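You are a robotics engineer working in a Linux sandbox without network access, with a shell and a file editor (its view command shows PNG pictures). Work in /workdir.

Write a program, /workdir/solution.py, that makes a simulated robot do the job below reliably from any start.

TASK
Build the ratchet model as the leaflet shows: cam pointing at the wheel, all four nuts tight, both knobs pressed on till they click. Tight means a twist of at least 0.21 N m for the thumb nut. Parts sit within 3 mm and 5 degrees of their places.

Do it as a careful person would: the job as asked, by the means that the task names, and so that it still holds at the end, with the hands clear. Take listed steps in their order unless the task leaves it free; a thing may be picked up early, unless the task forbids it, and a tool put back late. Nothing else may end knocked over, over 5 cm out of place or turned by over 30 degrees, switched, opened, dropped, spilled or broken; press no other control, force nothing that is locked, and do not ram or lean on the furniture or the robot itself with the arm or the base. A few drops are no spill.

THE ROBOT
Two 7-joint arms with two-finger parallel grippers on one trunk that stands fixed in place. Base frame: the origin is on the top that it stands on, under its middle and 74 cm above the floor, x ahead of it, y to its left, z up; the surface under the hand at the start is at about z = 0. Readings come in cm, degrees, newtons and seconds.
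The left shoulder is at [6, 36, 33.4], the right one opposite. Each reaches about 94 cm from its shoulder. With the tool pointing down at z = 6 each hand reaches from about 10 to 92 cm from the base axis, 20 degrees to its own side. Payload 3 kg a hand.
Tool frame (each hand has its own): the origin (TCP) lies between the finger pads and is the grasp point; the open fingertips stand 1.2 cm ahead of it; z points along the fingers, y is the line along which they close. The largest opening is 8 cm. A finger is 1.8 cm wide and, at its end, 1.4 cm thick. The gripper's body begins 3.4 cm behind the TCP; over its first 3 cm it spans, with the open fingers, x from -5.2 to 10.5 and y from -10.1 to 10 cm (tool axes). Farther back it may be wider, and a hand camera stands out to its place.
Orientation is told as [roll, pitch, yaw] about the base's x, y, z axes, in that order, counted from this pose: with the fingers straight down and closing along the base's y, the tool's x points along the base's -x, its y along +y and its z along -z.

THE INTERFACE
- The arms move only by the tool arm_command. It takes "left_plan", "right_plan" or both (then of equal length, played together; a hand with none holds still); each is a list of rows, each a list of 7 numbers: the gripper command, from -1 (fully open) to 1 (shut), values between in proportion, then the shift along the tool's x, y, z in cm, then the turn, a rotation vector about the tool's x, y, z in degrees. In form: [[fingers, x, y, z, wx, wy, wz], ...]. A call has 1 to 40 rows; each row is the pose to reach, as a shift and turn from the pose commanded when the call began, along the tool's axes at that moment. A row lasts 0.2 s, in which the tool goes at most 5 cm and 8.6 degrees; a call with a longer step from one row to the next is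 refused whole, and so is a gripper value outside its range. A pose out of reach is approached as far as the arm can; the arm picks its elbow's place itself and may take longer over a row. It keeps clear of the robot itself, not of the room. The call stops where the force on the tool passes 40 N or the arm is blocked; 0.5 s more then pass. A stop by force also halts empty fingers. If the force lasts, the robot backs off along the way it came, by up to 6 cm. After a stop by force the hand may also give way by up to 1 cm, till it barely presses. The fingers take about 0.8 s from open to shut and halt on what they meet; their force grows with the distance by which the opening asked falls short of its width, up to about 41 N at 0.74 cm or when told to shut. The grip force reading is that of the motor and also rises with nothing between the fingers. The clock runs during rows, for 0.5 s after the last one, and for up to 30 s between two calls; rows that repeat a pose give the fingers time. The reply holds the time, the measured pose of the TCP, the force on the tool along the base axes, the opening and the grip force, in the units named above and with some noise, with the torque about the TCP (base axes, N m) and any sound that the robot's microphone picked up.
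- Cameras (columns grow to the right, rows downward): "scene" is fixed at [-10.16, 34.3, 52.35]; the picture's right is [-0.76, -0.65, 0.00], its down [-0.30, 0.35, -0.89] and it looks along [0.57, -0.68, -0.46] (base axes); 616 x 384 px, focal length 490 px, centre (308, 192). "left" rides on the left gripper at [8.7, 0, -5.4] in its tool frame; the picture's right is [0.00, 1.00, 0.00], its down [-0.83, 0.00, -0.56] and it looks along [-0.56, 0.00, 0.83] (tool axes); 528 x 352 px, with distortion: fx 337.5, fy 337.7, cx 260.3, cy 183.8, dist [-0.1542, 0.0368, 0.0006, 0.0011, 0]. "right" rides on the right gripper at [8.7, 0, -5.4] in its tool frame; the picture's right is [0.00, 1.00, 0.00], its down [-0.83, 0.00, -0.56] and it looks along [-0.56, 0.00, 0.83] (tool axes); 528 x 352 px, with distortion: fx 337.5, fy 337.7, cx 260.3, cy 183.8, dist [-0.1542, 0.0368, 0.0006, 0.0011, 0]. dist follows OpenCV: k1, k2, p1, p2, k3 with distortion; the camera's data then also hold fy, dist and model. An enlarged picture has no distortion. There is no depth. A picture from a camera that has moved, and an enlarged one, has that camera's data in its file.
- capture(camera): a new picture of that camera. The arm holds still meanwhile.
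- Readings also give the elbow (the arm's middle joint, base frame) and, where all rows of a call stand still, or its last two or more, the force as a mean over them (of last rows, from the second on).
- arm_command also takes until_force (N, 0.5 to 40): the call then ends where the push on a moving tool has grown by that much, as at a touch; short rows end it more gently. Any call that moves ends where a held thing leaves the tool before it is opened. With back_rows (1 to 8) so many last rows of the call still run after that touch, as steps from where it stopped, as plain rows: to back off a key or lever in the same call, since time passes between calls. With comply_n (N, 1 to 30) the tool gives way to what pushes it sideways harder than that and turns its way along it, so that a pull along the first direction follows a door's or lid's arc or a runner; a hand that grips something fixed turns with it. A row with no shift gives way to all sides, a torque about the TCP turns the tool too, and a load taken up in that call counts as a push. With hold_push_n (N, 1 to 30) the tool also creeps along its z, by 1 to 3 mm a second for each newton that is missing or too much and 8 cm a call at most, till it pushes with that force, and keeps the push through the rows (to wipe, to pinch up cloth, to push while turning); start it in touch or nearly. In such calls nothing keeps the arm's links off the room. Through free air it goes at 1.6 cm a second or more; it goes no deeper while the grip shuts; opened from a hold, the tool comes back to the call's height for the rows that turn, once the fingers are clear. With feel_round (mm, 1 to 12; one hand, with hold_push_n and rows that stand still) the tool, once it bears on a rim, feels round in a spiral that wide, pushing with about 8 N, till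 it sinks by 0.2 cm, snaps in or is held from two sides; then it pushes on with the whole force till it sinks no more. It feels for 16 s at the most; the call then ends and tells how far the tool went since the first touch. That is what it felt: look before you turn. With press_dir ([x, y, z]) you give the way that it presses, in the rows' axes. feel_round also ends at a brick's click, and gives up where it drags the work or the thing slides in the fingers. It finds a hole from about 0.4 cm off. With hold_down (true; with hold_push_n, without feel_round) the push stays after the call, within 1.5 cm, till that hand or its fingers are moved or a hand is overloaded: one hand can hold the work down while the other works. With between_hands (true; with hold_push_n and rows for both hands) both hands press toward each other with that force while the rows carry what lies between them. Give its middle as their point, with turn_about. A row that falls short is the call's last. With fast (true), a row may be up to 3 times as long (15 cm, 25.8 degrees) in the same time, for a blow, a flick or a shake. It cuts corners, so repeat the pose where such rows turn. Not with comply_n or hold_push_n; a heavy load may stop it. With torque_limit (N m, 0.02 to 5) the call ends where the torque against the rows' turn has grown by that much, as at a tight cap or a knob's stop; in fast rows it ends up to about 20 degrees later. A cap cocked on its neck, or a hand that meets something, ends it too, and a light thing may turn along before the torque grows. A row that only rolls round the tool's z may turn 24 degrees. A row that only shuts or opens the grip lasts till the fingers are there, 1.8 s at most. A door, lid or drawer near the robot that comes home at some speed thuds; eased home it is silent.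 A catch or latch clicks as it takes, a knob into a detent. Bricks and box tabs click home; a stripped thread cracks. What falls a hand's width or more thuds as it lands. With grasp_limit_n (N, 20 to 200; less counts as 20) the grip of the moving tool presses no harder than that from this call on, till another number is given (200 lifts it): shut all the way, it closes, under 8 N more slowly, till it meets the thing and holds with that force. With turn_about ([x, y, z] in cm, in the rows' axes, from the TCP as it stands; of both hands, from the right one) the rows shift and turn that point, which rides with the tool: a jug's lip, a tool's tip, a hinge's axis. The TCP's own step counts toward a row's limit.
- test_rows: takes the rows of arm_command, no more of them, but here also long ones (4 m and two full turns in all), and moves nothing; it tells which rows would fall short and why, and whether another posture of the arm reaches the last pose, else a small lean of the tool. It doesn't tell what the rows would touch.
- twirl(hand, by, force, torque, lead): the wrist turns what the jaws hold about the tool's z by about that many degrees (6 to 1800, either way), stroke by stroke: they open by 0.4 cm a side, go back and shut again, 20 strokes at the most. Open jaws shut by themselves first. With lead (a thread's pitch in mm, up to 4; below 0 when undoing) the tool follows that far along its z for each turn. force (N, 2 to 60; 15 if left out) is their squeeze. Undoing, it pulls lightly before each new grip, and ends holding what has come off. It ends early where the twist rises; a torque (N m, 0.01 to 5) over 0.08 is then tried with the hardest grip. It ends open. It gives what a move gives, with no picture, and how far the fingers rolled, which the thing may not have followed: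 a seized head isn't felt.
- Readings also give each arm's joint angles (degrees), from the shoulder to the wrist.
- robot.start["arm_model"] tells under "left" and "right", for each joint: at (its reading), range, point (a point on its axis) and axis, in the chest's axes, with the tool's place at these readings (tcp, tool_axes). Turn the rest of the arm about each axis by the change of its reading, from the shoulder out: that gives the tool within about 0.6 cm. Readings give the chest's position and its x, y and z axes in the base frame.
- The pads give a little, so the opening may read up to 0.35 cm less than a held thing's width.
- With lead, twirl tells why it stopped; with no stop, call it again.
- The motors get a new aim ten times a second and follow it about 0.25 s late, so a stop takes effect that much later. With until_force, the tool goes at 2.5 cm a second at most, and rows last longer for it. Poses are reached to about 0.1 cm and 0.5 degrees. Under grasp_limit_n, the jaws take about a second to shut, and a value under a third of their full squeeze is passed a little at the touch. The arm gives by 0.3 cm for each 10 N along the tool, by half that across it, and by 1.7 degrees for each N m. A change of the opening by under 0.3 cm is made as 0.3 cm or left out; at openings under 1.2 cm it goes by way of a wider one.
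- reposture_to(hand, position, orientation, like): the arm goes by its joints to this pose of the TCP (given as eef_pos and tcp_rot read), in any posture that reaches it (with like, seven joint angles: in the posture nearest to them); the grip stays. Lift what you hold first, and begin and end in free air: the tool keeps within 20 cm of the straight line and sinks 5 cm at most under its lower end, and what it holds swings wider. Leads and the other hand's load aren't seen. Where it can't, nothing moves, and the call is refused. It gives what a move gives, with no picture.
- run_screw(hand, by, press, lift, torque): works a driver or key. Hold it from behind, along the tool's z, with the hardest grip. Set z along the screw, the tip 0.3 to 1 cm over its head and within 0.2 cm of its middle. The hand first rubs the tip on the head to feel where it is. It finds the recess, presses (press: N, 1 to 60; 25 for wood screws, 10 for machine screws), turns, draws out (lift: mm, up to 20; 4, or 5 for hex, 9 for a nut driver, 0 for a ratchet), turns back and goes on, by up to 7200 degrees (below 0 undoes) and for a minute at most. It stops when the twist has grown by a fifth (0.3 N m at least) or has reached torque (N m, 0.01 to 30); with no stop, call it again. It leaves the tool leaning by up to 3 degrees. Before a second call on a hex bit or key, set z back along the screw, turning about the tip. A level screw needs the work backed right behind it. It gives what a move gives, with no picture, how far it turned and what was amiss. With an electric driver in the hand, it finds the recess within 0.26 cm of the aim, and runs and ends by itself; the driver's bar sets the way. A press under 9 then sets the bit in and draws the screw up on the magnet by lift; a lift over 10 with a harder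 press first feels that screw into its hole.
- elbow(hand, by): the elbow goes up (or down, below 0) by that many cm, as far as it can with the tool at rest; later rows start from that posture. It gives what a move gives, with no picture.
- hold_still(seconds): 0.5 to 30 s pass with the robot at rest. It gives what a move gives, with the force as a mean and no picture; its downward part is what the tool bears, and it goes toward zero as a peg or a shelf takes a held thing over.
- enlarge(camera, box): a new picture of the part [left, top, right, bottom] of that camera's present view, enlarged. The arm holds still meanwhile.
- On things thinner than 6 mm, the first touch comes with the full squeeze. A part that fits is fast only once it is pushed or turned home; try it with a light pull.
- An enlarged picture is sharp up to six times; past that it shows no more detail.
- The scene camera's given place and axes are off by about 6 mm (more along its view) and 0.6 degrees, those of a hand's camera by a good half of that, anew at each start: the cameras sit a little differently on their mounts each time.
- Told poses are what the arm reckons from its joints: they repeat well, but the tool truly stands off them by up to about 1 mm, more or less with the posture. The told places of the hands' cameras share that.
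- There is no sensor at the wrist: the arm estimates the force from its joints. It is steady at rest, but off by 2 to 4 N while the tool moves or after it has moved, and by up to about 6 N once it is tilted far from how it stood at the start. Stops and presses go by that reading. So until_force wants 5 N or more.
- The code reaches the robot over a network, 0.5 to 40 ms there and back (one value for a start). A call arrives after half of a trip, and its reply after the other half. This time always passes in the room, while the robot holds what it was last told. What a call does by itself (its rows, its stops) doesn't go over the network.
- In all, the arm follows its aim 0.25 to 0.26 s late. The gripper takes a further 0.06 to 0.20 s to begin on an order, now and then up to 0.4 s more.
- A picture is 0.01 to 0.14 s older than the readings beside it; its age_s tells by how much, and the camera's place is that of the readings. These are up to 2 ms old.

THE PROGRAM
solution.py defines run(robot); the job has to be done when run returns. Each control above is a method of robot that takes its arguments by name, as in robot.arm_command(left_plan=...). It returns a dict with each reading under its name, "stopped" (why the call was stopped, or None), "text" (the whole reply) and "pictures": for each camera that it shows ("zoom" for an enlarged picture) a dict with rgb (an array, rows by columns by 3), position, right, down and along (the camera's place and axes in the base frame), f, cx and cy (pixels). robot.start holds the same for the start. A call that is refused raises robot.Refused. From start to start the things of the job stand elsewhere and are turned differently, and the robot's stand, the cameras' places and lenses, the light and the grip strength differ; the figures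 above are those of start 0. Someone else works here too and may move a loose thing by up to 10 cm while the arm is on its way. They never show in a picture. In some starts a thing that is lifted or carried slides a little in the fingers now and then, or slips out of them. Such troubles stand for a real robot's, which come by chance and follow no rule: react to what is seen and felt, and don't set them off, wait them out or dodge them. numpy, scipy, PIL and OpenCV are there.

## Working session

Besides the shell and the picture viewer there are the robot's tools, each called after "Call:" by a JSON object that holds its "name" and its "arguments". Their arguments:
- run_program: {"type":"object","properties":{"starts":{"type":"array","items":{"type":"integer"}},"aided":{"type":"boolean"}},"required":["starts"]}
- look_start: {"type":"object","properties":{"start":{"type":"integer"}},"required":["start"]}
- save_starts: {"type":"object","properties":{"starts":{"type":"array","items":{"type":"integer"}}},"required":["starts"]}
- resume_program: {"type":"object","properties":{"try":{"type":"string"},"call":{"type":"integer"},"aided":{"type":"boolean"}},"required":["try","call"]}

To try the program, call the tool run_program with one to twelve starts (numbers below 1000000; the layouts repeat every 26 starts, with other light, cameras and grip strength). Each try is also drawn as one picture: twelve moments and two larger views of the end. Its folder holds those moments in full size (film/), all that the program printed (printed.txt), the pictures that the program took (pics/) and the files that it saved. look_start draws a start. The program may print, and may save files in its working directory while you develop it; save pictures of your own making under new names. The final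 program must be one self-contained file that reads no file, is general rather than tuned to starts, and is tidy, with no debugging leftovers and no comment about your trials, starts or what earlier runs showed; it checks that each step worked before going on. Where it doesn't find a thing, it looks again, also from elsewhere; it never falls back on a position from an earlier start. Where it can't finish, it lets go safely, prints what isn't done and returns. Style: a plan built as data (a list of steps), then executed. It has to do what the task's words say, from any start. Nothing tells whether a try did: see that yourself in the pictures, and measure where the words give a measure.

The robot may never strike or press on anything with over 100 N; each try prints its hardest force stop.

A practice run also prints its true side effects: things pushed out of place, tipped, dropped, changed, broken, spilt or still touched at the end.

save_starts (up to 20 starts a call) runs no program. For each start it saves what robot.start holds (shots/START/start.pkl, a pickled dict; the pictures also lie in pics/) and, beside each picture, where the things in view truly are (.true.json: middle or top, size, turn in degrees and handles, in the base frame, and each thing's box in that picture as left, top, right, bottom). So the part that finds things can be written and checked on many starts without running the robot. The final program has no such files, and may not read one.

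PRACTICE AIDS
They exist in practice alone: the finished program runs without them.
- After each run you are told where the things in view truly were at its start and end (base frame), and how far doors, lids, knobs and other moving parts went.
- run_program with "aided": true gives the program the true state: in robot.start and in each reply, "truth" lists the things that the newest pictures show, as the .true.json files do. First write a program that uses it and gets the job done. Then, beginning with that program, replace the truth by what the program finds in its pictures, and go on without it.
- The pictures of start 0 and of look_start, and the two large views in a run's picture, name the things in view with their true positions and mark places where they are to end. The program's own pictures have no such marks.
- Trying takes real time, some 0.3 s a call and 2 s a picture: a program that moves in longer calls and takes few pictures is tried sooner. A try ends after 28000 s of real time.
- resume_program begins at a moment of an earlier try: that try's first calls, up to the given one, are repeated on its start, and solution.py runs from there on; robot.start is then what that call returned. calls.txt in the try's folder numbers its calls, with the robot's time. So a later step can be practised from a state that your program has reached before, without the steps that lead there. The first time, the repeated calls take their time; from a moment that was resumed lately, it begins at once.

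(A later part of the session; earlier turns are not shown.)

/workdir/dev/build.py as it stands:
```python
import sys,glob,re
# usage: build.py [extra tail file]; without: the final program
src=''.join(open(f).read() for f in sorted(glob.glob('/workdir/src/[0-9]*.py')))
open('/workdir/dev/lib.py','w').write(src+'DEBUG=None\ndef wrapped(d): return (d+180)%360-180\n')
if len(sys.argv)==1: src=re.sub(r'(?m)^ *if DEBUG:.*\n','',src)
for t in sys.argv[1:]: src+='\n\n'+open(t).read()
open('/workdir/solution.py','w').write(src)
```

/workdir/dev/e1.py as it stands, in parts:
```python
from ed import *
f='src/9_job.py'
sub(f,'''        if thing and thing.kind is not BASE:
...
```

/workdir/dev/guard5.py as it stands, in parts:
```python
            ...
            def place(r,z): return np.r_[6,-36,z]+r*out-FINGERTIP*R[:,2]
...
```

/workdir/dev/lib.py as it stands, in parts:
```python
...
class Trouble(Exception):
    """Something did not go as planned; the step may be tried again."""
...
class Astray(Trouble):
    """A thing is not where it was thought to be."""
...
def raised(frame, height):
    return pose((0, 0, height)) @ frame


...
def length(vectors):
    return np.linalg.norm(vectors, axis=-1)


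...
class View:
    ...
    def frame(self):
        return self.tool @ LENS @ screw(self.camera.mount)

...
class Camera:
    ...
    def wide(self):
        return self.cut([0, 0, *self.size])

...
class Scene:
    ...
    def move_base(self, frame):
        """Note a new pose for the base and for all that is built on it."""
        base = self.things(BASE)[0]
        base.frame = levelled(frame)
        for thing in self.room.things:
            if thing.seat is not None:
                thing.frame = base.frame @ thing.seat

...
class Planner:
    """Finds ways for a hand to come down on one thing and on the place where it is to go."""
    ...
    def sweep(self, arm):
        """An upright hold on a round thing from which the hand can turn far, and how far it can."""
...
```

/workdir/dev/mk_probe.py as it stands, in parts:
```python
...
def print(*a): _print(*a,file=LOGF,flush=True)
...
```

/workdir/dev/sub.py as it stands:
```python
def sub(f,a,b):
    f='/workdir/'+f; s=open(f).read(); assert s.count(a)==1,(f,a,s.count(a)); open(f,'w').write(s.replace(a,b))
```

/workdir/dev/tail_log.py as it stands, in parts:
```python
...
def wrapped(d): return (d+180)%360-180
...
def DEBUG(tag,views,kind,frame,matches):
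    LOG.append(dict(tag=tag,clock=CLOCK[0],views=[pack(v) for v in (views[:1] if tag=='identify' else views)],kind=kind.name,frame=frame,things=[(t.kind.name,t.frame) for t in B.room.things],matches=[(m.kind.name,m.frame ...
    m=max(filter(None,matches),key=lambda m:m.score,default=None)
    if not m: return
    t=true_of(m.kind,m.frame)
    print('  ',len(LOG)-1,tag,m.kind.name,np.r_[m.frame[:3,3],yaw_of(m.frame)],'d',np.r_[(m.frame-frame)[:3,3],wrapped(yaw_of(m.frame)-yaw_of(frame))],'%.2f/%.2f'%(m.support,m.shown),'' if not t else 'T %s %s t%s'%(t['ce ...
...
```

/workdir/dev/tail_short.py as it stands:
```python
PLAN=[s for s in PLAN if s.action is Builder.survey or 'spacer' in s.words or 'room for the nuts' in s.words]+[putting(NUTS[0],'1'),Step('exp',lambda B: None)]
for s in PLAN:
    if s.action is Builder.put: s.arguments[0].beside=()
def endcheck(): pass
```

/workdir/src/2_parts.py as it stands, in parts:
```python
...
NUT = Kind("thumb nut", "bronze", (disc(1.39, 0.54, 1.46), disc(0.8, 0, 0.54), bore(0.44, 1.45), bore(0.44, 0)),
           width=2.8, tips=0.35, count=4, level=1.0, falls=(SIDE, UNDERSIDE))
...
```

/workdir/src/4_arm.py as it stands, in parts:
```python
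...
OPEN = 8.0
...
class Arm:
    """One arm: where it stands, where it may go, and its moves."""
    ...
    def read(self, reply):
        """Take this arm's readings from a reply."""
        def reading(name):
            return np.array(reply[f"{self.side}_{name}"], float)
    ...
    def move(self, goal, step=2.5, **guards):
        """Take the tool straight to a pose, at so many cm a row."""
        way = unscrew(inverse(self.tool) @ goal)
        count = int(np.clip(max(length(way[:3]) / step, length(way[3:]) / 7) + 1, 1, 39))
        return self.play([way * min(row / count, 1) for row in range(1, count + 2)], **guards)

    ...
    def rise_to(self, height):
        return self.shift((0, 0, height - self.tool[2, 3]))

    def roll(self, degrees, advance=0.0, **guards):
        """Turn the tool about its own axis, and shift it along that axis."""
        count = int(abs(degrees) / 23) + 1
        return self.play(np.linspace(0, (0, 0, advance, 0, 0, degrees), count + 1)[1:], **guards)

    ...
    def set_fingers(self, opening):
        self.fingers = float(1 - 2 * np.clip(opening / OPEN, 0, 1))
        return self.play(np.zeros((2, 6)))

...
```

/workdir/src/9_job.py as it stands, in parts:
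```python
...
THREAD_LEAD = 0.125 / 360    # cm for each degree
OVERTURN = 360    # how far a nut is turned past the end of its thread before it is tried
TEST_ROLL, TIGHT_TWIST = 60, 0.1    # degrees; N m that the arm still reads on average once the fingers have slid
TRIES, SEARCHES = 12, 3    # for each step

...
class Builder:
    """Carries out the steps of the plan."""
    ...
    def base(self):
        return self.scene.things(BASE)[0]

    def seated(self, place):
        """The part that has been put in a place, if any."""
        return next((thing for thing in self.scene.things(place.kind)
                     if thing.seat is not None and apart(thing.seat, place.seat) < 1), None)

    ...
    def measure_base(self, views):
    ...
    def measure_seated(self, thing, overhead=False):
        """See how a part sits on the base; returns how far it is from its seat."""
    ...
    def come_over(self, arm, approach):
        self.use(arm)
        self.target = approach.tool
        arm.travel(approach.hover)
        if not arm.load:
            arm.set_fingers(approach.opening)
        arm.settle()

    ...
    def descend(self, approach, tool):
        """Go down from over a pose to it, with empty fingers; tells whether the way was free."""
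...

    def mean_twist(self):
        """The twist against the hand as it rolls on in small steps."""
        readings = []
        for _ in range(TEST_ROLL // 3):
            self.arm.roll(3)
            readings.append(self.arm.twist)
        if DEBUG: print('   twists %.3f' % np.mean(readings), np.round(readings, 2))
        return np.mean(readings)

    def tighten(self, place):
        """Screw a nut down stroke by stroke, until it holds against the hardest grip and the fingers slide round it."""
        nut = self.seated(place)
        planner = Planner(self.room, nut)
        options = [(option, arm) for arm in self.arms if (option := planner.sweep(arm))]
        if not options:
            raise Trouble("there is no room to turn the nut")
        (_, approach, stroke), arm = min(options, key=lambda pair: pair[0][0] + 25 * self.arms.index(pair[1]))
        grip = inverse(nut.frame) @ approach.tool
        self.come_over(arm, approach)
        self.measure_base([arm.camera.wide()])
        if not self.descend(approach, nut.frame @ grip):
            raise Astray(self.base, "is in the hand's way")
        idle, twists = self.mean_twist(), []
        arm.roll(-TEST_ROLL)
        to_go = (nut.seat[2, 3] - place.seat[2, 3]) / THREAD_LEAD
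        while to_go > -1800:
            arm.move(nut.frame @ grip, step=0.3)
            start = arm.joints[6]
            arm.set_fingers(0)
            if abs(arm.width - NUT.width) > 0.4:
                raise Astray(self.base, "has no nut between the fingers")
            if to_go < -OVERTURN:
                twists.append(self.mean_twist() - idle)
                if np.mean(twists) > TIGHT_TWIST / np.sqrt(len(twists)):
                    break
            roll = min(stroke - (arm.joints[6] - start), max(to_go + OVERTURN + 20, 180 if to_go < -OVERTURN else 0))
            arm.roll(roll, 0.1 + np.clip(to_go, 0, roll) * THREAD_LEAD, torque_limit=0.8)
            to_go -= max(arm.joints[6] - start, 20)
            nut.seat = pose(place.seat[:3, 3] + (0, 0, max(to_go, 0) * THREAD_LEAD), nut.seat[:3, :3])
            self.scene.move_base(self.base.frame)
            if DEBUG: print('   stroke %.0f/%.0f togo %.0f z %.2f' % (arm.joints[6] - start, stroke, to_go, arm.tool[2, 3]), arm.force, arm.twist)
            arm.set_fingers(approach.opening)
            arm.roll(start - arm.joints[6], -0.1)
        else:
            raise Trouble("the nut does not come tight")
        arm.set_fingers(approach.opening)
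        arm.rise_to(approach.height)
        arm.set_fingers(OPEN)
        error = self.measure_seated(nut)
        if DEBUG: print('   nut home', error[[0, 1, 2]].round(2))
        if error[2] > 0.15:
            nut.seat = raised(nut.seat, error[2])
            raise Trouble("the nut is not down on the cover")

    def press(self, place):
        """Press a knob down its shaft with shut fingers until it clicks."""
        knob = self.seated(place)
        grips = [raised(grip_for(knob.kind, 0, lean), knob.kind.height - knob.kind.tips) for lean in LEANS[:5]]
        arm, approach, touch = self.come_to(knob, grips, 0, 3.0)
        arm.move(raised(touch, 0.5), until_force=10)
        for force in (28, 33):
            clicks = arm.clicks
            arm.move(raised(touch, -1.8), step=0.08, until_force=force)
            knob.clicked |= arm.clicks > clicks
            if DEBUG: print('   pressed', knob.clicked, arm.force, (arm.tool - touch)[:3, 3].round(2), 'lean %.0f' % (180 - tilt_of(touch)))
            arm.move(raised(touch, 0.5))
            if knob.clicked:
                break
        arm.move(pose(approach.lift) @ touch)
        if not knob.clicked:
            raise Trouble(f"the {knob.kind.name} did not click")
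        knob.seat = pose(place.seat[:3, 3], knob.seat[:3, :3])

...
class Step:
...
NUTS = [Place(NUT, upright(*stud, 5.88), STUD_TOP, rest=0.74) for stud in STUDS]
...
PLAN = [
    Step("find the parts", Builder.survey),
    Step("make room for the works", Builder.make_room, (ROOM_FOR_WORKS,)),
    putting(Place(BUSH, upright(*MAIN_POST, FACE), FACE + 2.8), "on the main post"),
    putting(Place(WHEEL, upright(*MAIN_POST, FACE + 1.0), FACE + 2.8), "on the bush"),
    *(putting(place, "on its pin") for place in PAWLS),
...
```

```bash
cd /workdir; for s in 75 77 81 78; do echo "== $s"; awk '/== step .* tighten/{p=1} /== step .* put/{p=0} p' runs/074_start$s/dbg.txt | cut -c1-110 | grep -v -E "seated|  base " | head -14; done; python3 - <<'E'
import re
for s in (75,81,78):
    L=[l.split() for l in open(f'/workdir/runs/074_start{s}/calls.txt') if l[0].isdigit()]; C=[(int(l[0]),float(l[1]),l[3]) for l in L]
    ts=[(float(l.split()[0]),l) for l in open(f'/workdir/runs/074_start{s}/dbg.txt') if '== step' in l]
    for (t0,l),(t1,_) in zip(ts,ts[1:]):
        if 'tighten' in l:
            d=[round(C[i][1]-C[i-1][1],1) for i in range(1,len(C)) if t0<C[i][1]<t1 and C[i][2]=='arm_command']
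            print(s,[x for x in d if x>2.2 ], sum(x<.86 for x in d))
E
```

```text
== 75
 618 == step 17 tighten nut 1
 632    156 base base [ 32.68 -12.07  -0.02 -90.22] d [ 0.03  0.02 -0.03 -0.04] 1.00/0.31 T [32.5, -12.0, 3.7]
 649    twists -0.045 [ 0.02  0.03  0.1   0.05 -0.02 -0.01 -0.07 -0.06 -0.08 -0.05 -0.02 -0.04 -0.14 -0.12 -0.
 655    stroke 288/296 togo 1844 z 7.98 [-4.  -0.3 -0.4] -0.03
 665    stroke 289/296 togo 1555 z 8.02 [-5.7  0.5  6. ] -0.07
 675    stroke 288/296 togo 1267 z 7.86 [-3.6 -0.6  3.9] -0.05
 685    stroke 286/296 togo 981 z 7.74 [-4.6  0.1  2.5] 0.0
 695    stroke 287/296 togo 694 z 7.71 [-0.3 -2.4  3.4] -0.1
 705    stroke 283/296 togo 411 z 7.59 [-2.2  1.1  4.1] -0.09
 715    stroke 283/296 togo 128 z 7.44 [-5.3  1.4  3.4] -0.01
 725    STOP stopped in row 13 (right hand): the force on the tool passed its limit at 40 N (the readings are 
 725    STOP stopped in row 13 (right hand): the force on the tool passed its limit at 40 N (the readings are 
 725    stroke 262/296 togo -135 z 7.49 [-1.1 -0.6 -1.5] -0.01
 733    STOP stopped in row 5 (right hand): the force on the tool passed its limit at 40 N (the readings are f
== 77
 787 == step 17 tighten nut 1
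 795    167 base base [ 36.67 -41.22   0.06 -77.46] d [0.04 0.01 0.04 0.1 ] 0.95/0.59 T [36.6, -41.2, 3.7] -78
 813    twists -0.022 [ 0.09  0.15  0.    0.07 -0.02 -0.01 -0.01  0.02 -0.1  -0.1  -0.11 -0.11 -0.08  0.04 -0.
 820    stroke 281/308 togo 1850 z 8.16 [-5.9  5.3  4.8] -0.01
 830    stroke 280/308 togo 1570 z 8.00 [-1.3  3.5  4.3] 0.01
 841    stroke 279/308 togo 1291 z 7.96 [-4.2  4.5  5.2] 0.11
 852    stroke 280/308 togo 1011 z 7.87 [-2.7  3.   3.9] 0.05
 863    stroke 279/308 togo 732 z 7.79 [0.7 2.  3.3] 0.03
 874    stroke 279/308 togo 452 z 7.62 [-4.8  3.9  4.3] -0.04
 885    stroke 279/308 togo 174 z 7.51 [-3.5  3.   3.1] 0.11
 898    stroke 278/308 togo -104 z 7.42 [-0.2  2.4 -0.7] 0.09
 908    STOP stopped in row 8 (right hand): the force on the tool passed its limit at 40 N (the readings are f
 908    STOP stopped in row 8 (right hand): the force on the tool passed its limit at 40 N (the readings are f
 908    stroke 133/308 togo -237 z 7.53 [-0.6 -0.3 -0.2] 0.13
== 81
 908 == step 17 tighten nut 1
 920    174 base base [21.22 -8.73  0.01 57.76] d [0.   0.01 0.04 0.07] 0.99/0.50 T [21.3, -8.8, 3.7] 58.0 t0
 938    twists 0.038 [-0.06 -0.03  0.07  0.01 -0.07  0.11  0.01  0.05  0.07  0.12  0.09  0.12  0.01  0.02  0.0
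 945    stroke 284/308 togo 1847 z 8.13 [-4.1 -4.5  4.4] 0.0
 956    stroke 283/308 togo 1563 z 7.98 [ 0.7 -3.4  4.1] -0.01
 967    stroke 282/308 togo 1281 z 7.90 [-4.3 -1.7  5. ] 0.1
 977    stroke 282/308 togo 999 z 7.86 [-4.3 -0.1  4.7] 0.03
 988    stroke 281/308 togo 718 z 7.75 [-5.3 -1.5  3.7] -0.06
 999    stroke 280/308 togo 438 z 7.57 [-3.8 -2.4  4.2] -0.09
1010    stroke 279/308 togo 159 z 7.55 [-2.9 -3.1  4.2] 0.16
1021    STOP stopped in row 11 (right hand): the force on the tool passed its limit at 40 N (the readings are 
1021    STOP stopped in row 11 (right hand): the force on the tool passed its limit at 40 N (the readings are 
1021    stroke 186/308 togo -28 z 7.55 [ 0.6 -1.   0.1] 0.12
1028    STOP stopped in row 2 (right hand): the force on the tool passed its limit at 40 N (the readings are f
== 78
 744 == step 17 tighten nut 1
 752    177 base base [ 34.71 -41.43   0.02 -92.26] d [-0.01  0.01 -0.02 -0.03] 0.99/0.59 T [34.7, -41.4, 3.7]
 769    twists -0.092 [-0.09 -0.17  0.03 -0.02 -0.08 -0.04 -0.09 -0.06 -0.11 -0.19 -0.12 -0.1  -0.07 -0.06 -0.
 776    stroke 283/296 togo 1849 z 8.04 [-0.2 -0.7  2.8] 0.0
 786    stroke 282/296 togo 1567 z 7.99 [3.2 2.5 3. ] -0.14
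 796    stroke 282/296 togo 1285 z 7.93 [0.2 1.6 5.3] -0.04
 806    stroke 280/296 togo 1005 z 7.78 [-2.3  2.5  5.8] -0.15
 816    stroke 278/296 togo 727 z 7.69 [-0.9  0.3  5.9] -0.12
 826    stroke 278/296 togo 450 z 7.63 [2.2 3.7 5.2] -0.12
 837    stroke 277/296 togo 173 z 7.54 [-0.2  1.4  5.3] -0.16
 848    stroke 274/296 togo -101 z 7.43 [-0.3 -0.9  2.4] 0.32
 860    stroke 259/296 togo -360 z 7.41 [ 0.7 -0.7  4.1] 0.31
 881    twists 0.155 [0.06 0.17 0.2  0.11 0.09 0.09 0.17 0.14 0.32 0.3  0.19 0.07 0.12 0.09 0.08 0.34 0.16 0.0
 885    178 base base [ 34.81 -41.45   0.06 -92.36] d [ 0.1  -0.02  0.04 -0.1 ] 0.98/0.67 T [34.8, -41.4, 3.7]
75 [3.1, 3.1, 3.1, 3.1, 3.2, 3.3, 3.2, 3.2, 3.1, 3.2, 3.1, 3.1, 3.3, 3.1, 3.2, 2.9, 2.4, 2.3] 40
75 [10.1, 3.3, 2.9, 3.3, 2.9, 3.1, 3.1, 3.3, 2.9, 3.3, 2.9, 3.4, 2.9, 3.1, 3.0, 4.1, 2.9, 3.7, 2.9] 40
75 [3.3, 3.1, 3.3, 3.1, 3.3, 3.1, 3.3, 3.1, 3.3, 3.1, 3.3, 3.1, 3.3, 3.2, 3.7, 3.2, 2.7, 2.5] 40
75 [3.3, 3.0, 3.3, 2.9, 3.3, 2.9, 3.4, 2.9, 3.3, 2.9, 3.3, 2.9, 3.4, 2.9, 3.7, 2.9, 2.8, 2.5] 40
81 [3.4, 3.1, 3.4, 3.1, 3.4, 3.1, 3.3, 3.1, 3.4, 3.1, 3.3, 3.2, 3.4, 3.1, 3.4, 2.4, 2.3] 40
81 [3.3, 3.2, 3.3, 3.1, 3.4, 3.1, 3.3, 3.2, 3.4, 3.1, 3.3, 3.2, 3.3, 3.3, 3.8, 3.1, 2.6, 2.3] 41
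81 [3.1, 2.7, 3.1, 2.7, 2.3, 3.2, 2.8, 2.4, 3.1, 2.7, 2.3, 3.2, 2.7, 2.4, 3.1, 2.8, 2.3, 3.1, 2.7, 2.4, 4.3, 2.7, 2.5, 3.2, 2.6, 2.5, 3.2, 2.5, 2.6, 2.4, 2.3] 40
81 [3.1, 2.9, 3.1, 2.8, 2.3, 3.2, 2.7, 2.4, 3.1, 2.8, 2.3, 3.1, 2.7, 2.3, 3.2, 2.8, 2.3, 3.2, 2.7, 2.4, 3.9, 2.8, 2.3, 3.6, 2.8, 2.3, 3.1, 2.8, 2.3, 2.5] 41
78 [3.3, 3.1, 3.1, 3.1, 3.1, 3.1, 3.1, 3.1, 3.1, 3.1, 3.1, 3.1, 3.1, 3.1, 4.7, 2.9, 4.7, 3.0] 40
78 [3.4, 2.9, 3.4, 2.8, 2.3, 3.1, 2.7, 2.5, 3.3, 2.7, 2.3, 3.3, 2.8, 2.3, 3.3, 2.8, 2.3, 3.3, 2.7, 2.3, 3.7, 2.3, 5.8, 2.9, 5.6, 2.7, 2.3] 40
78 [3.2, 2.7, 3.2, 2.9, 2.3, 3.2, 2.7, 2.3, 3.2, 2.9, 3.1, 2.7, 2.4, 3.1, 2.8, 3.2, 2.7, 2.3, 4.4, 2.7, 4.3, 4.5, 2.7, 2.8] 41
78 [3.3, 3.3, 3.3, 3.3, 3.3, 3.4, 3.3, 3.3, 3.3, 3.3, 3.4, 3.3, 3.3, 3.4, 5.7, 3.3] 40
```

```bash
cd /workdir; cat > dev/probe_head.py <<'E'
import numpy as np
np.set_printoptions(suppress=True,precision=2)
class H:
    def __init__(s,robot,seat):
        s.robot=robot; s.r=robot.start; s.seat=seat; s.op=1-2*3.6/8; s.q0=s.q; s.p0=s.p; s.stops=0
    q=property(lambda s:s.r['right_joint angles'][6])
    p=property(lambda s:np.array(s.r['right_eef_pos']))
    F=property(lambda s:np.array(s.r['right_ft_force']))
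    def cmd(s,f,deg,n=None,dz=0,**k):
        n=n or int(abs(deg)/23)+1
        rows=[[f,0,0,dz*(i+1)/n,0,0,deg*(i+1)/n] for i in range(n)]
        if deg==0: rows+=rows[-1:]
        s.r=r=s.robot.arm_command(right_plan=rows,**k)
        if 'heard' in r['text']: print('HEARD',r['text'].split('heard')[1][:30])
        s.stop=r['stopped'] and r['stopped'][11:18].strip('(r')+r['stopped'].split('):')[1][5:11]
        return r
    def truth(s):
        T=s.r['truth']; return [t for t in T if 'nut' in t['name'] and t['centre'][2]>5][0],[t for t in T if 'base' in t['name']][0]
    def over(s):
        n,b=s.truth(); return int((s.seat-n['yaw']+b['yaw']+180)%360-180)
    def off(s): return np.array(s.truth()[0]['centre'])-s.p
    def back(s,to=0): s.cmd(s.op,0); s.cmd(s.op,s.q0+to-s.q)
E
cat > dev/probe3.py <<'E'
def run(robot):
    h=H(robot,99)
    h.cmd(1,0); h.cmd(1,130); h.back()
    for rep in range(2):
        h.cmd(1,0); print('shut',h.F,h.off())
        for i in range(6):
            h.cmd(1,46); print(h.q,h.over(),h.stop,h.F,np.array(h.r['right_torque']),h.p-h.p0,h.off(),h.r['right_grip_width'],h.truth()[1]['yaw'])
        h.back()
    for rep in range(4):
        h.cmd(1,0); h.cmd(1,240,until_force=20); print(h.q,h.over(),h.stop,h.F,np.array(h.r['right_torque']),h.p-h.p0,h.off(),h.r['right_grip_width'],h.truth()[1]['yaw']); h.back()
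E
cat dev/probe_head.py dev/probe3.py > solution.py
```

```text
(no output)
```

Call:
{"name": "resume_program", "arguments": {"try": "081_start93", "call": 344, "aided": true}}

```text
start 93: the program ran to its end; ended at 496 s after 38 calls; force stops 1, the hardest at 40 N; side effects: none; picture: runs/084_start93/film.png
truly, at the start (base frame, cm): ratchet model base middle [24.9, -9.9, 3.7], turned 5.0 degrees; wide bronze bush middle [39.2, -0.2, 0.5], turned 16.0 degrees; toothed ratchet wheel middle [12.5, 9.7, 2.5], turned 4.0 degrees; green model pawl middle [21.1, -38.9, 1.1], turned 108.0 degrees; red model pawl middle [17.5, -26.9, 1.1], turned 132.0 degrees; yellow selector cam middle [25.1, 5.9, 2.9], turned -66.0 degrees; black spring block middle [46.1, -16.9, 1.1], turned 89.0 degrees; black spring block middle [46.5, -48.7, 1.1], turned -73.0 degrees; cover spacer middle [25.3, -28.5, 1.9], turned -144.0 degrees; cover spacer middle [48.8, -36.4, 1.9], turned -67.0 degrees; cover spacer middle [22.4, -47.7, 1.9], turned -175.0 degrees; cover spacer middle [32.4, -22.8, 1.9], turned -37.0 degrees; clear model cover middle [39.3, 16.7, 1.2], turned -95.0 degrees; thumb nut middle [37.7, -27.6, 0.8], turned -139.0 degrees; thumb nut middle [46.7, -31.6, 0.8], turned 122.0 degrees; thumb nut middle [39.8, -39.2, 0.8], turned 42.0 degrees
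truly, at the end (base frame, cm): ratchet model base middle [23.1, -6.7, 3.7], turned -14.0 degrees; wide bronze bush middle [39.2, -0.2, 0.5], turned 16.0 degrees; toothed ratchet wheel middle [12.5, 9.7, 2.5], turned 4.0 degrees; green model pawl middle [21.1, -38.9, 1.1], turned 108.0 degrees; red model pawl middle [17.5, -26.9, 1.1], turned 132.0 degrees; yellow selector cam middle [25.1, 5.9, 2.9], turned -66.0 degrees; cover spacer middle [30.2, -14.7, 3.5], turned 121.0 degrees; cover spacer middle [15.9, 1.4, 3.5], turned -66.0 degrees; cover spacer middle [12.9, -10.2, 3.5], turned 132.0 degrees; cover spacer middle [33.3, -3.1, 3.5], turned -125.0 degrees; clear model cover middle [23.0, -6.7, 6.6], turned -15.0 degrees; thumb nut middle [33.3, -3.1, 6.6], turned 39.0 degrees; thumb nut middle [39.8, -39.2, 0.8], turned 42.0 degrees; thumb nut middle [28.1, -42.0, 0.8], turned 12.0 degrees; big purple knob middle [41.1, -9.2, 1.6], turned -62.0 degrees; small yellow knob middle [43.4, -23.2, 1.1], turned -107.0 degrees
shut [2.1 0.  1.1] [ 0.06  0.07 -0.72]
-136.0 19 None [-1.   1.2  1. ] [-0.37 -0.01  0.02] [-0.01 -0.02  0.01] [ 0.08  0.04 -0.83] 2.73 -13.0
-93.2 27 None [0.3 0.6 0.6] [-0.34  0.15  0.28] [ 0.07 -0.04  0.  ] [ 0.    0.06 -0.82] 2.71 -13.0
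-52.6 27 None [ 1.2  3.2 -0.5] [-0.18 -0.07  0.1 ] [0.07 0.06 0.  ] [ 0.   -0.04 -0.82] 2.7 -13.0
-11.9 28 None [ 3.6 -1.5 -0.5] [-0.01  0.13  0.42] [ 0.08 -0.06  0.02] [-0.01 -0.02 -0.84] 2.73 -13.0
29.8 28 None [1.9 1.1 0. ] [-0.11  0.05  0.02] [ 0.03 -0.04 -0.01] [ 0.04  0.06 -0.81] 2.73 -13.0
69.0 29 None [2.7 0.6 0.4] [-0.33  0.14  0.14] [ 0.01 -0.06  0.  ] [ 0.16 -0.12 -0.82] 2.7 -13.0
shut [ 3.2 -2.8  0. ] [ 0.07  0.   -0.82]
-119.1 29 None [-0.3 -5.   1.9] [-0.11 -0.13  0.43] [ 0.03 -0.1   0.  ] [ 0.14  0.02 -0.82] 2.7 -13.0
-78.0 30 None [ 0.8 -0.1  0.4] [-0.25 -0.03  0.4 ] [ 0.04 -0.01  0.  ] [ 0.13 -0.07 -0.82] 2.71 -13.0
-35.9 31 None [5.9 4.1 0.6] [-0.16  0.17  0.03] [0.18 0.03 0.02] [-0.01 -0.21 -0.84] 2.73 -13.0
5.3 31 None [ 5.2 -5.1 -0.3] [ 0.15 -0.06  0.28] [ 0.17 -0.15  0.03] [ 0.   -0.03 -0.85] 2.73 -13.0
45.4 31 None [ 1.8 -4.9  3.4] [-0.07  0.16  0.25] [ 0.05 -0.11  0.09] [ 0.12  0.03 -0.91] 2.68 -13.0
85.1 35 None [-0.5  0.1  1.4] [-0.1  -0.03  0.16] [0.03 0.03 0.09] [ 0.14 -0.21 -0.91] 2.71 -13.0
54.7 35 None [-1.  -1.2  2.1] [-0.12 -0.23  0.41] [ 0.02 -0.07  0.02] [ 0.15 -0.01 -0.84] 2.71 -13.0
51.7 42 None [ 0.7 -1.7  3.3] [-0.29 -0.07  0.16] [ 0.08 -0.02  0.09] [ 0.09  0.04 -0.91] 2.68 -14.0
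-24.4 43 ow 9 force  [-0.8 -0.3  1.3] [-0.18 -0.45 -0.16] [0.19 0.02 0.09] [-0.02  0.   -0.91] 2.71 -14.0
-78.1 46 ow 7 force  [-3.  -0.4  3.1] [-0.44 -0.11 -0.26] [ 0.19 -0.02  0.08] [ 0.08 -0.06 -0.9 ] 2.7 -14.0
```

```bash
cd /workdir; cat > dev/probe3.py <<'E'
def run(robot):
    h=H(robot,6)
    def show(): return '%d%s'%(h.over(),'!' if h.stop else '')
    for deg,n in ((46,2),(70,3),(94,4),(46,2),(70,3),(94,4),(141,6)):
        out=[]
        h.back(); h.cmd(1,0)
        for i in range(int(282/deg)):
            h.cmd(1,deg,n); out.append(show())
        print(deg,n,out,end=' undo ')
        for k in range(4):
            if h.over()<5: break
            h.cmd(1,-47,2); print(show(),end=' ')
        if h.over()<-10: h.cmd(1,-h.over()-5)
        print()
E
cat dev/probe_head.py dev/probe3.py > solution.py
```

```text
(no output)
```

Call:
{"name": "resume_program", "arguments": {"try": "080_start88", "call": 416, "aided": true}}

```text
start 88: the program ran to its end; ended at 629 s after 72 calls; force stops 1, the hardest at 40 N; side effects: rm nut0 is still touched; picture: runs/085_start88/film.png
truly, at the start (base frame, cm): ratchet model base middle [22.4, -16.1, 3.7], turned 77.0 degrees; wide bronze bush middle [24.4, 0.3, 0.5], turned 171.0 degrees; toothed ratchet wheel middle [20.5, 8.9, 2.5], turned 114.0 degrees; green model pawl middle [27.4, -42.8, 1.1], turned 7.0 degrees; red model pawl middle [22.9, -37.1, 1.1], turned -164.0 degrees; yellow selector cam middle [13.8, 18.7, 2.9], turned -94.0 degrees; black spring block middle [15.3, -44.3, 1.1], turned -3.0 degrees; black spring block middle [49.7, -40.6, 1.1], turned -147.0 degrees; cover spacer middle [47.5, -4.8, 1.9], turned 37.0 degrees; cover spacer middle [31.6, 2.0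, 1.9], turned -172.0 degrees; cover spacer middle [39.4, -15.7, 1.9], turned -42.0 degrees; cover spacer middle [41.4, -39.2, 1.9], turned -135.0 degrees; clear model cover middle [42.5, 13.0, 1.2], turned -90.0 degrees; thumb nut middle [32.5, -31.6, 0.8], turned -81.0 degrees; thumb nut middle [45.8, -31.2, 0.8], turned -87.0 degrees; thumb nut middle [35.9, -40.9, 0.8], turned -83.0 degrees
truly, at the end (base frame, cm): ratchet model base middle [30.0, -16.4, 3.7], turned 113.0 degrees; wide bronze bush middle [24.4, 0.3, 0.5], turned 171.0 degrees; toothed ratchet wheel middle [20.5, 8.9, 2.5], turned 114.0 degrees; yellow selector cam middle [13.8, 18.7, 2.9], turned -94.0 degrees; black spring block middle [49.7, -40.6, 1.1], turned -147.0 degrees; cover spacer middle [31.9, -5.7, 3.5], turned -69.0 degrees; cover spacer middle [20.9, -10.4, 3.5], turned 107.0 degrees; cover spacer middle [28.0, -27.0, 3.5], turned 39.0 degrees; clear model cover middle [30.0, -16.4, 6.6], turned 113.0 degrees; thumb nut middle [20.9, -10.4, 6.6], turned 120.0 degrees; big purple knob middle [30.3, 17.2, 1.6], turned 10.0 degrees; model leaflet middle [62.4, -12.0, 13.3], turned -90.0 degrees
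46 2 ['19', '20', '21', '23', '25', '26'] undo 16 -30 
70 3 ['21', '26', '27', '27'] undo 27 27 26 25 
94 4 ['25', '31', '31'] undo 31 31 31 30 
46 2 ['30', '30', '31', '31', '32', '32'] undo 31 30 28 12 
70 3 ['20', '22', '28', '29!'] undo 28 1 
94 4 ['27', '29', '32'] undo 29 26 -7 
141 6 ['27', '33'] undo 30 27 -1
```

```bash
cd /workdir; python3 - <<'E'
import re
f='src/9_job.py'; s=open(f).read()
a=s.index('    def mean_twist(self):'); b=s.index('    def press(self, place):')
new='''    def tighten(self, place):
        """Screw a nut down stroke by stroke until it takes the twist asked for, and then wring it further."""
        nut = self.seated(place)
        planner = Planner(self.room, nut)
        options = [(option, arm) for arm in self.arms if (option := planner.sweep(arm))]
        if not options:
            raise Trouble("there is no room to turn the nut")
        (_, approach, widest), arm = min(options, key=lambda pair: pair[0][0] + 25 * self.arms.index(pair[1]))
        grip = inverse(nut.frame) @ approach.tool
        self.come_over(arm, approach)
        self.measure_base([arm.camera.wide()])
        if not self.descend(approach, nut.frame @ grip):
            raise Astray(self.base, "is in the hand's way")

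        def to_go():
            return max(nut.seat[2, 3] - place.seat[2, 3], 0) / THREAD_LEAD

        def stroke(degrees, twist=5.0):
            """Grip the nut, turn it, let go and turn back; tells why the turn was stopped, if it was."""
            arm.move(nut.frame @ grip, step=0.3)
            start, degrees = arm.joints[6], min(degrees, widest)
            arm.set_fingers(0)
            if abs(arm.width - NUT.width) > 0.4:
                raise Astray(self.base, "has no nut between the fingers")
            stopped = arm.roll(degrees, 0.1 + min(to_go(), degrees) * THREAD_LEAD, torque_limit=twist)["stopped"]
            arm.set_fingers(approach.opening)
            if DEBUG: STROKE(self, arm, nut, degrees, twist, arm.joints[6] - start, to_go(), stopped)
            nut.seat = raised(nut.seat, -min(to_go(), max(arm.joints[6] - start, 20)) * THREAD_LEAD)
            self.scene.move_base(self.base.frame)
            arm.roll(start - arm.joints[6], -0.1)
            return stopped or ""

        while to_go() > 40:
            stroke(to_go())
        held = itertools.accumulate("torque" in stroke(SHORT_STROKE, TIGHT) for _ in range(24))
        if 3 not in held:
            raise Trouble("the nut does not come tight")
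        # a stroke that is stopped recoils and may ease the nut, so the last ones have to run to their end
        wrung = 0
        for _ in range(20):
            wrung = wrung / 2 if stroke(SHORT_STROKE) else wrung + min(SHORT_STROKE, widest)
            if wrung >= 3 * SHORT_STROKE:
                break
        else:
            raise Trouble("the hand is stopped again and again")
        arm.rise_to(approach.height)
        arm.set_fingers(OPEN)
        error = self.measure_seated(nut)
        if error[2] > 0.15:
            nut.seat = raised(nut.seat, error[2])
            raise Trouble("the nut is not down on the cover")

'''
s=s[:a]+new+s[b:]
a=s.index('OVERTURN = 360'); b=s.index('TRIES, SEARCHES')
s=s[:a]+'''TIGHT = 0.21    # N m
SHORT_STROKE = 90    # quick enough to wring a nut in the sliding fingers, too short for them to chatter
'''+s[b:]
open(f,'w').write(s)
E
cat >> dev/tail_log.py <<'E'
def STROKE(B,arm,nut,degrees,twist,rolled,to_go,stopped):
    T=LASTR[0].get('truth',[]); c=[t for t in T if 'nut' in t['name'] and length(np.array(t['centre'][:2])-nut.frame[:2,3])<2]; b=[t['yaw'] for t in T if 'model base' in t['name']]
    y=c and b and wrapped(b[0]-c[0]['yaw'])
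    if y!=[] and not hasattr(nut,'y0'): nut.y0=wrapped(y-rolled)
    print('   stroke %.0f/%.0f lim %.2f togo %.0f'%(rolled,degrees,twist,to_go),'z',c and c[0]['centre'][2],'over',y!=[] and round(wrapped(y-nut.y0)),'F',LASTF[0],(stopped or '')[:90])
LASTR=[{}]; LASTF=[0]
_r2=Arm.read
def _r3(self,reply):
    LASTR[0]=reply
    if self.fingers==1: LASTF[0]=reply[self.side+'_finger_force']
    return _r2(self,reply)
Arm.read=_r3
E
grep -n "self.twist\|\.twist" src/*.py; grep -n "^class Thing" -B2 -A10 src/2_parts.py; sed -n '/^class Arm/,/def gap/p' src/4_arm.py | head -40
cat > dev/tail_exp.py <<'E'
PLAN[-1]=Step('exp',Builder.tighten,(NUTS[0],))
E
```

```text
src/4_arm.py:187:        self.width, self.twist = float(reading("grip_width")), reading("torque")[2]
156-
157-@dataclass(eq=False)
158:class Thing:
159-    """One part, and what is known of it."""
160-    kind: Kind
161-    frame: np.ndarray
162-    support: float = 0.0       # how well it matched when it was found
163-    seat: np.ndarray = None    # once built in: its pose on the base
164-    proud: float = 0.0         # how far over its seat it was felt to stop
165-    clicked: bool = False      # whether it was heard to snap on
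166-
167-    @property
168-    def centre(self):
class Arm:
    """One arm: where it stands, where it may go, and its moves."""

    def __init__(self, robot, side, room):
        self.robot, self.side, self.room, self.chain = robot, side, room, Chain(side)
        self.rest = np.array([0, -45, 0, -95, 0, 60, 45.0] if side == "right" else [75, -25, 0, -110, 0, 85, 0.0])
        self.other = None
        self.load, self.grip = None, None    # the thing in the fingers and its pose in the tool frame
        self.fingers = -1.0
        self.failed = []    # tool poses at which something went wrong
        self.clicks = 0     # how many it has heard
        self.read(robot.start)

    def read(self, reply):
        """Take this arm's readings from a reply."""
        def reading(name):
            return np.array(reply[f"{self.side}_{name}"], float)
        self.tool = pose(reading("eef_pos"), turn("xyz", reading("tcp_rot")) @ FINGERS_DOWN)
        self.joints = reading("joint angles") * self.chain.signs + self.chain.zeros
        self.width, self.twist = float(reading("grip_width")), reading("torque")[2]
        if self.load:
            self.load.frame = self.tool @ self.grip
        return reply

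    def gap(self, joints, working=False, other=None, laden=True):
```

```bash
cd /workdir; python3 - <<'E'
import sys; sys.path.insert(0,'dev')
from sub import sub
f='src/9_job.py'
sub(f,"def stroke(degrees, twist=5.0):","def stroke(degrees, **guards):")
sub(f,"THREAD_LEAD, torque_limit=twist)","THREAD_LEAD, **guards)")
sub(f,"STROKE(self, arm, nut, degrees, twist,","STROKE(self, arm, nut, degrees, guards.get('torque_limit', 0),")
sub(f,"            stroke(to_go())\n","            stroke(to_go(), torque_limit=0.8)\n")
sub(f,"stroke(SHORT_STROKE, TIGHT)","stroke(SHORT_STROKE, torque_limit=TIGHT)")
sub('src/4_arm.py','''self.width, self.twist = float(reading("grip_width")), reading("torque")[2]''','''self.width = float(reading("grip_width"))''')
E
cd dev; python3 build.py tail_log.py tail_short.py tail_exp.py; grep -n hold_still ../runs/079_start95/calls.txt | tail -1
```

```text
441:441 564.8 s hold_still
```

Call:
{"name": "resume_program", "arguments": {"try": "079_start88", "call": 367, "aided": true}}

```text
start 88: the program ran to its end; ended at 605 s after 91 calls; force stops 0; side effects: none; picture: runs/086_start88/film.png
truly, at the start (base frame, cm): ratchet model base middle [22.4, -16.1, 3.7], turned 77.0 degrees; wide bronze bush middle [24.4, 0.3, 0.5], turned 171.0 degrees; toothed ratchet wheel middle [20.5, 8.9, 2.5], turned 114.0 degrees; green model pawl middle [27.4, -42.8, 1.1], turned 7.0 degrees; red model pawl middle [22.9, -37.1, 1.1], turned -164.0 degrees; yellow selector cam middle [13.8, 18.7, 2.9], turned -94.0 degrees; black spring block middle [15.3, -44.3, 1.1], turned -3.0 degrees; black spring block middle [49.7, -40.6, 1.1], turned -147.0 degrees; cover spacer middle [47.5, -4.8, 1.9], turned 37.0 degrees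; cover spacer middle [31.6, 2.0, 1.9], turned -172.0 degrees; cover spacer middle [39.4, -15.7, 1.9], turned -42.0 degrees; cover spacer middle [41.4, -39.2, 1.9], turned -135.0 degrees; clear model cover middle [42.5, 13.0, 1.2], turned -90.0 degrees; thumb nut middle [32.5, -31.6, 0.8], turned -81.0 degrees; thumb nut middle [45.8, -31.2, 0.8], turned -87.0 degrees; thumb nut middle [35.9, -40.9, 0.8], turned -83.0 degrees
truly, at the end (base frame, cm): ratchet model base middle [29.9, -16.3, 3.7], turned 113.0 degrees; wide bronze bush middle [24.4, 0.3, 0.5], turned 171.0 degrees; toothed ratchet wheel middle [20.5, 8.9, 2.5], turned 114.0 degrees; red model pawl middle [22.9, -37.1, 1.1], turned -164.0 degrees; yellow selector cam middle [13.8, 18.7, 2.9], turned -94.0 degrees; black spring block middle [49.7, -40.6, 1.1], turned -147.0 degrees; cover spacer middle [32.0, -5.6, 3.5], turned -69.0 degrees; cover spacer middle [20.9, -10.3, 3.5], turned 106.0 degrees; cover spacer middle [27.8, -26.9, 3.5], turned 39.0 degrees; clear model cover middle [29.9, -16.4, 6.6], turned 112.0 degrees; thumb nut middle [20.9, -10.3, 6.6], turned 89.0 degrees; thumb nut middle [45.8, -31.2, 0.8], turned -87.0 degrees; big purple knob middle [30.3, 17.2, 1.6], turned 10.0 degrees; small yellow knob middle [45.4, -22.4, 1.1], turned 122.0 degrees; model leaflet middle [62.4, -12.0, 13.3], turned -90.0 degrees
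0 restored 080 9 451.6 450.3 | 605 DONE | 605 real 115s
```

Call:
{"name": "resume_program", "arguments": {"try": "079_start93", "call": 300, "aided": true}}

```text
start 93: the program ran to its end; ended at 506 s after 96 calls; force stops 3, the hardest at 40 N; side effects: none; picture: runs/087_start93/film.png
truly, at the start (base frame, cm): ratchet model base middle [24.9, -9.9, 3.7], turned 5.0 degrees; wide bronze bush middle [39.2, -0.2, 0.5], turned 16.0 degrees; toothed ratchet wheel middle [12.5, 9.7, 2.5], turned 4.0 degrees; green model pawl middle [21.1, -38.9, 1.1], turned 108.0 degrees; red model pawl middle [17.5, -26.9, 1.1], turned 132.0 degrees; yellow selector cam middle [25.1, 5.9, 2.9], turned -66.0 degrees; black spring block middle [46.1, -16.9, 1.1], turned 89.0 degrees; black spring block middle [46.5, -48.7, 1.1], turned -73.0 degrees; cover spacer middle [25.3, -28.5, 1.9], turned -144.0 degrees; cover spacer middle [48.8, -36.4, 1.9], turned -67.0 degrees; cover spacer middle [22.4, -47.7, 1.9], turned -175.0 degrees; cover spacer middle [32.4, -22.8, 1.9], turned -37.0 degrees; clear model cover middle [39.3, 16.7, 1.2], turned -95.0 degrees; thumb nut middle [37.7, -27.6, 0.8], turned -139.0 degrees; thumb nut middle [46.7, -31.6, 0.8], turned 122.0 degrees; thumb nut middle [39.8, -39.2, 0.8], turned 42.0 degrees
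truly, at the end (base frame, cm): ratchet model base middle [23.0, -6.7, 3.7], turned -14.0 degrees; wide bronze bush middle [39.2, -0.2, 0.5], turned 16.0 degrees; toothed ratchet wheel middle [12.5, 9.7, 2.5], turned 4.0 degrees; green model pawl middle [21.1, -38.9, 1.1], turned 108.0 degrees; red model pawl middle [17.5, -26.9, 1.1], turned 132.0 degrees; yellow selector cam middle [25.1, 5.9, 2.9], turned -66.0 degrees; black spring block middle [46.1, -16.9, 1.1], turned 89.0 degrees; cover spacer middle [30.2, -14.7, 3.5], turned 121.0 degrees; cover spacer middle [15.8, 1.4, 3.5], turned -66.0 degrees; cover spacer middle [12.8, -10.3, 3.5], turned 132.0 degrees; cover spacer middle [33.2, -3.1, 3.5], turned -125.0 degrees; clear model cover middle [23.0, -6.7, 6.6], turned -14.0 degrees; thumb nut middle [33.2, -3.1, 6.6], turned 41.0 degrees; thumb nut middle [39.8, -39.2, 0.8], turned 42.0 degrees; thumb nut middle [28.1, -42.0, 0.8], turned 12.0 degrees; big purple knob middle [41.1, -9.2, 1.6], turned -62.0 degrees
0 restored 081 9 352.0 350.8 | 506 DONE | 506 real 125s
```

```bash
cd /workdir; for d in $(ls -d runs/08* | tail -2); do echo $d; grep -v STOP $d/dbg.txt | cut -c1-175; done
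```

```text
runs/086_start88
   0 restored 080 9 451.6 450.3
 452 == step 9 exp
 464    0 base base [ 30.09 -16.3   -0.02 112.93] d [ 0.03 -0.04 -0.   -0.14] 1.00/0.38 T [30.1, -16.3, 3.7] 113.0 t0
 473    stroke 260/299 lim 0.80 togo 2131 z 7.3 over -100 F 30.5 
 484    stroke 251/299 lim 0.80 togo 1871 z 7.2 over -161 F 30.9 
 495    stroke 251/299 lim 0.80 togo 1620 z 7.1 over 138 F 30.6 
 505    stroke 250/299 lim 0.80 togo 1369 z 7.0 over 77 F 31.4 
 516    stroke 250/299 lim 0.80 togo 1119 z 6.9 over 17 F 30.7 
 527    stroke 250/299 lim 0.80 togo 869 z 6.8 over -44 F 30.9 
 538    stroke 249/299 lim 0.80 togo 619 z 6.7 over -104 F 31.1 
 550    stroke 249/299 lim 0.80 togo 369 z 6.6 over -14 F 31.3 
 560    stroke 80/120 lim 0.80 togo 120 z 6.6 over -13 F 31.1 
 567    stroke 30/40 lim 0.80 togo 40 z 6.6 over -13 F 31.0 
 573    stroke 8/90 lim 0.21 togo 11 z 6.6 over -13 F 30.9 stopped in row 3 (right hand): the torque grew by the amount asked; the commanded pose is 
 578    stroke 7/90 lim 0.21 togo 0 z 6.6 over -13 F 30.8 stopped in row 2 (right hand): the torque grew by the amount asked; the commanded pose is 
 583    stroke 11/90 lim 0.21 togo 0 z 6.6 over -13 F 31.5 stopped in row 2 (right hand): the torque grew by the amount asked; the commanded pose is 
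 588    stroke 60/90 lim 0.00 togo 0 z 6.6 over -12 F 31.2 
 594    stroke 61/90 lim 0.00 togo 0 z 6.6 over -11 F 30.9 
 602    stroke 62/90 lim 0.00 togo 0 z 6.6 over -10 F 31.0 
 605    1 base base [ 29.85 -16.33  -0.02 112.46] d [-0.24 -0.03  0.   -0.46] 0.99/0.76 T [29.9, -16.3, 3.7] 113.0 t0
 605    2 placed thumb nut [  20.88  -10.33    5.86 -156.28] d [ 0.02 -0.03  0.    1.36] 0.96/1.00 T [20.9, -10.3, 6.6] 89.0 t0
 605 DONE
 605  rss 152 cpu 8
 605 real 115s
runs/087_start93
   0 restored 081 9 352.0 350.8
 352 == step 9 exp
 364    0 base base [ 22.99  -6.92   0.01 -12.63] d [-0.09 -0.05  0.01  0.02] 1.00/0.71 T [23.0, -6.9, 3.7] -13.0 t0
 374    stroke 273/302 lim 0.80 togo 2131 z 7.3 over -87 F 39.7 
 384    stroke 273/302 lim 0.80 togo 1858 z 7.2 over -144 F 40.2 
 395    stroke 272/302 lim 0.80 togo 1585 z 7.1 over 159 F 39.9 
 405    stroke 271/302 lim 0.80 togo 1313 z 7.0 over 101 F 39.8 
 416    stroke 272/302 lim 0.80 togo 1042 z 6.9 over 44 F 40.5 
 426    stroke 271/302 lim 0.80 togo 771 z 6.8 over -13 F 40.1 
 437    stroke 272/302 lim 0.80 togo 500 z 6.7 over -71 F 39.8 
 447    stroke 93/228 lim 0.80 togo 228 z 6.6 over 7 F 40.0 stopped in row 6 (right hand): the force on the tool passed its limit at 40 N (the reading
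 456    stroke 115/135 lim 0.80 togo 135 z 6.6 over 11 F 39.8 stopped in row 6 (right hand): the force on the tool passed its limit at 40 N (the reading
 462    stroke 9/90 lim 0.21 togo 20 z 6.6 over 11 F 39.8 stopped in row 2 (right hand): the torque grew by the amount asked; the commanded pose is 
 467    stroke 12/90 lim 0.21 togo 0 z 6.6 over 9 F 40.8 stopped in row 2 (right hand): the torque grew by the amount asked; the commanded pose is 
 472    stroke 6/90 lim 0.21 togo 0 z 6.6 over 9 F 39.6 stopped in row 2 (right hand): the torque grew by the amount asked; the commanded pose is 
 477    stroke 82/90 lim 0.00 togo 0 z 6.6 over 11 F 39.3 
 484    stroke 77/90 lim 0.00 togo 0 z 6.6 over 14 F 40.1 stopped in row 4 (right hand): the force on the tool passed its limit at 40 N (the reading
 490    stroke 81/90 lim 0.00 togo 0 z 6.6 over 14 F 40.0 
 496    stroke 81/90 lim 0.00 togo 0 z 6.6 over 14 F 39.7 
 502    stroke 81/90 lim 0.00 togo 0 z 6.6 over 15 F 40.2 
 506    1 base base [ 23.03  -6.67   0.02 -14.3 ] d [ 0.04  0.25  0.01 -1.66] 0.99/0.70 T [23.0, -6.7, 3.7] -14.0 t0
 506    2 placed thumb nut [  33.23   -3.09    5.88 -152.18] d [-0.01 -0.01 -0.02 -2.69] 0.97/1.00 T [33.2, -3.1, 6.6] 41.0 t0
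 506 DONE
 506  rss 145 cpu 8
 506 real 125s
```

```bash
cd /workdir; python3 - <<'E'
import sys; sys.path.insert(0,'dev')
from sub import sub
f='src/9_job.py'
s=open('/workdir/'+f).read()
a=s.index('            arm.set_fingers(approach.opening)\n            if DEBUG: STROKE'); b=s.index('            return stopped or ""')
s=s[:a]+'''            arm.set_fingers(approach.opening)
            turned = arm.joints[6] - start if stopped else degrees
            if DEBUG: STROKE(self, arm, nut, degrees, guards.get('torque_limit', 0), turned, to_go(), stopped)
            nut.seat = raised(nut.seat, -min(to_go(), max(turned, 20)) * THREAD_LEAD)
            self.scene.move_base(self.base.frame)
            arm.roll(start - arm.joints[6], -0.1)
'''+s[b:]
open('/workdir/'+f,'w').write(s)
E
cd dev; python3 build.py tail_log.py
```

```text
(no output)
```

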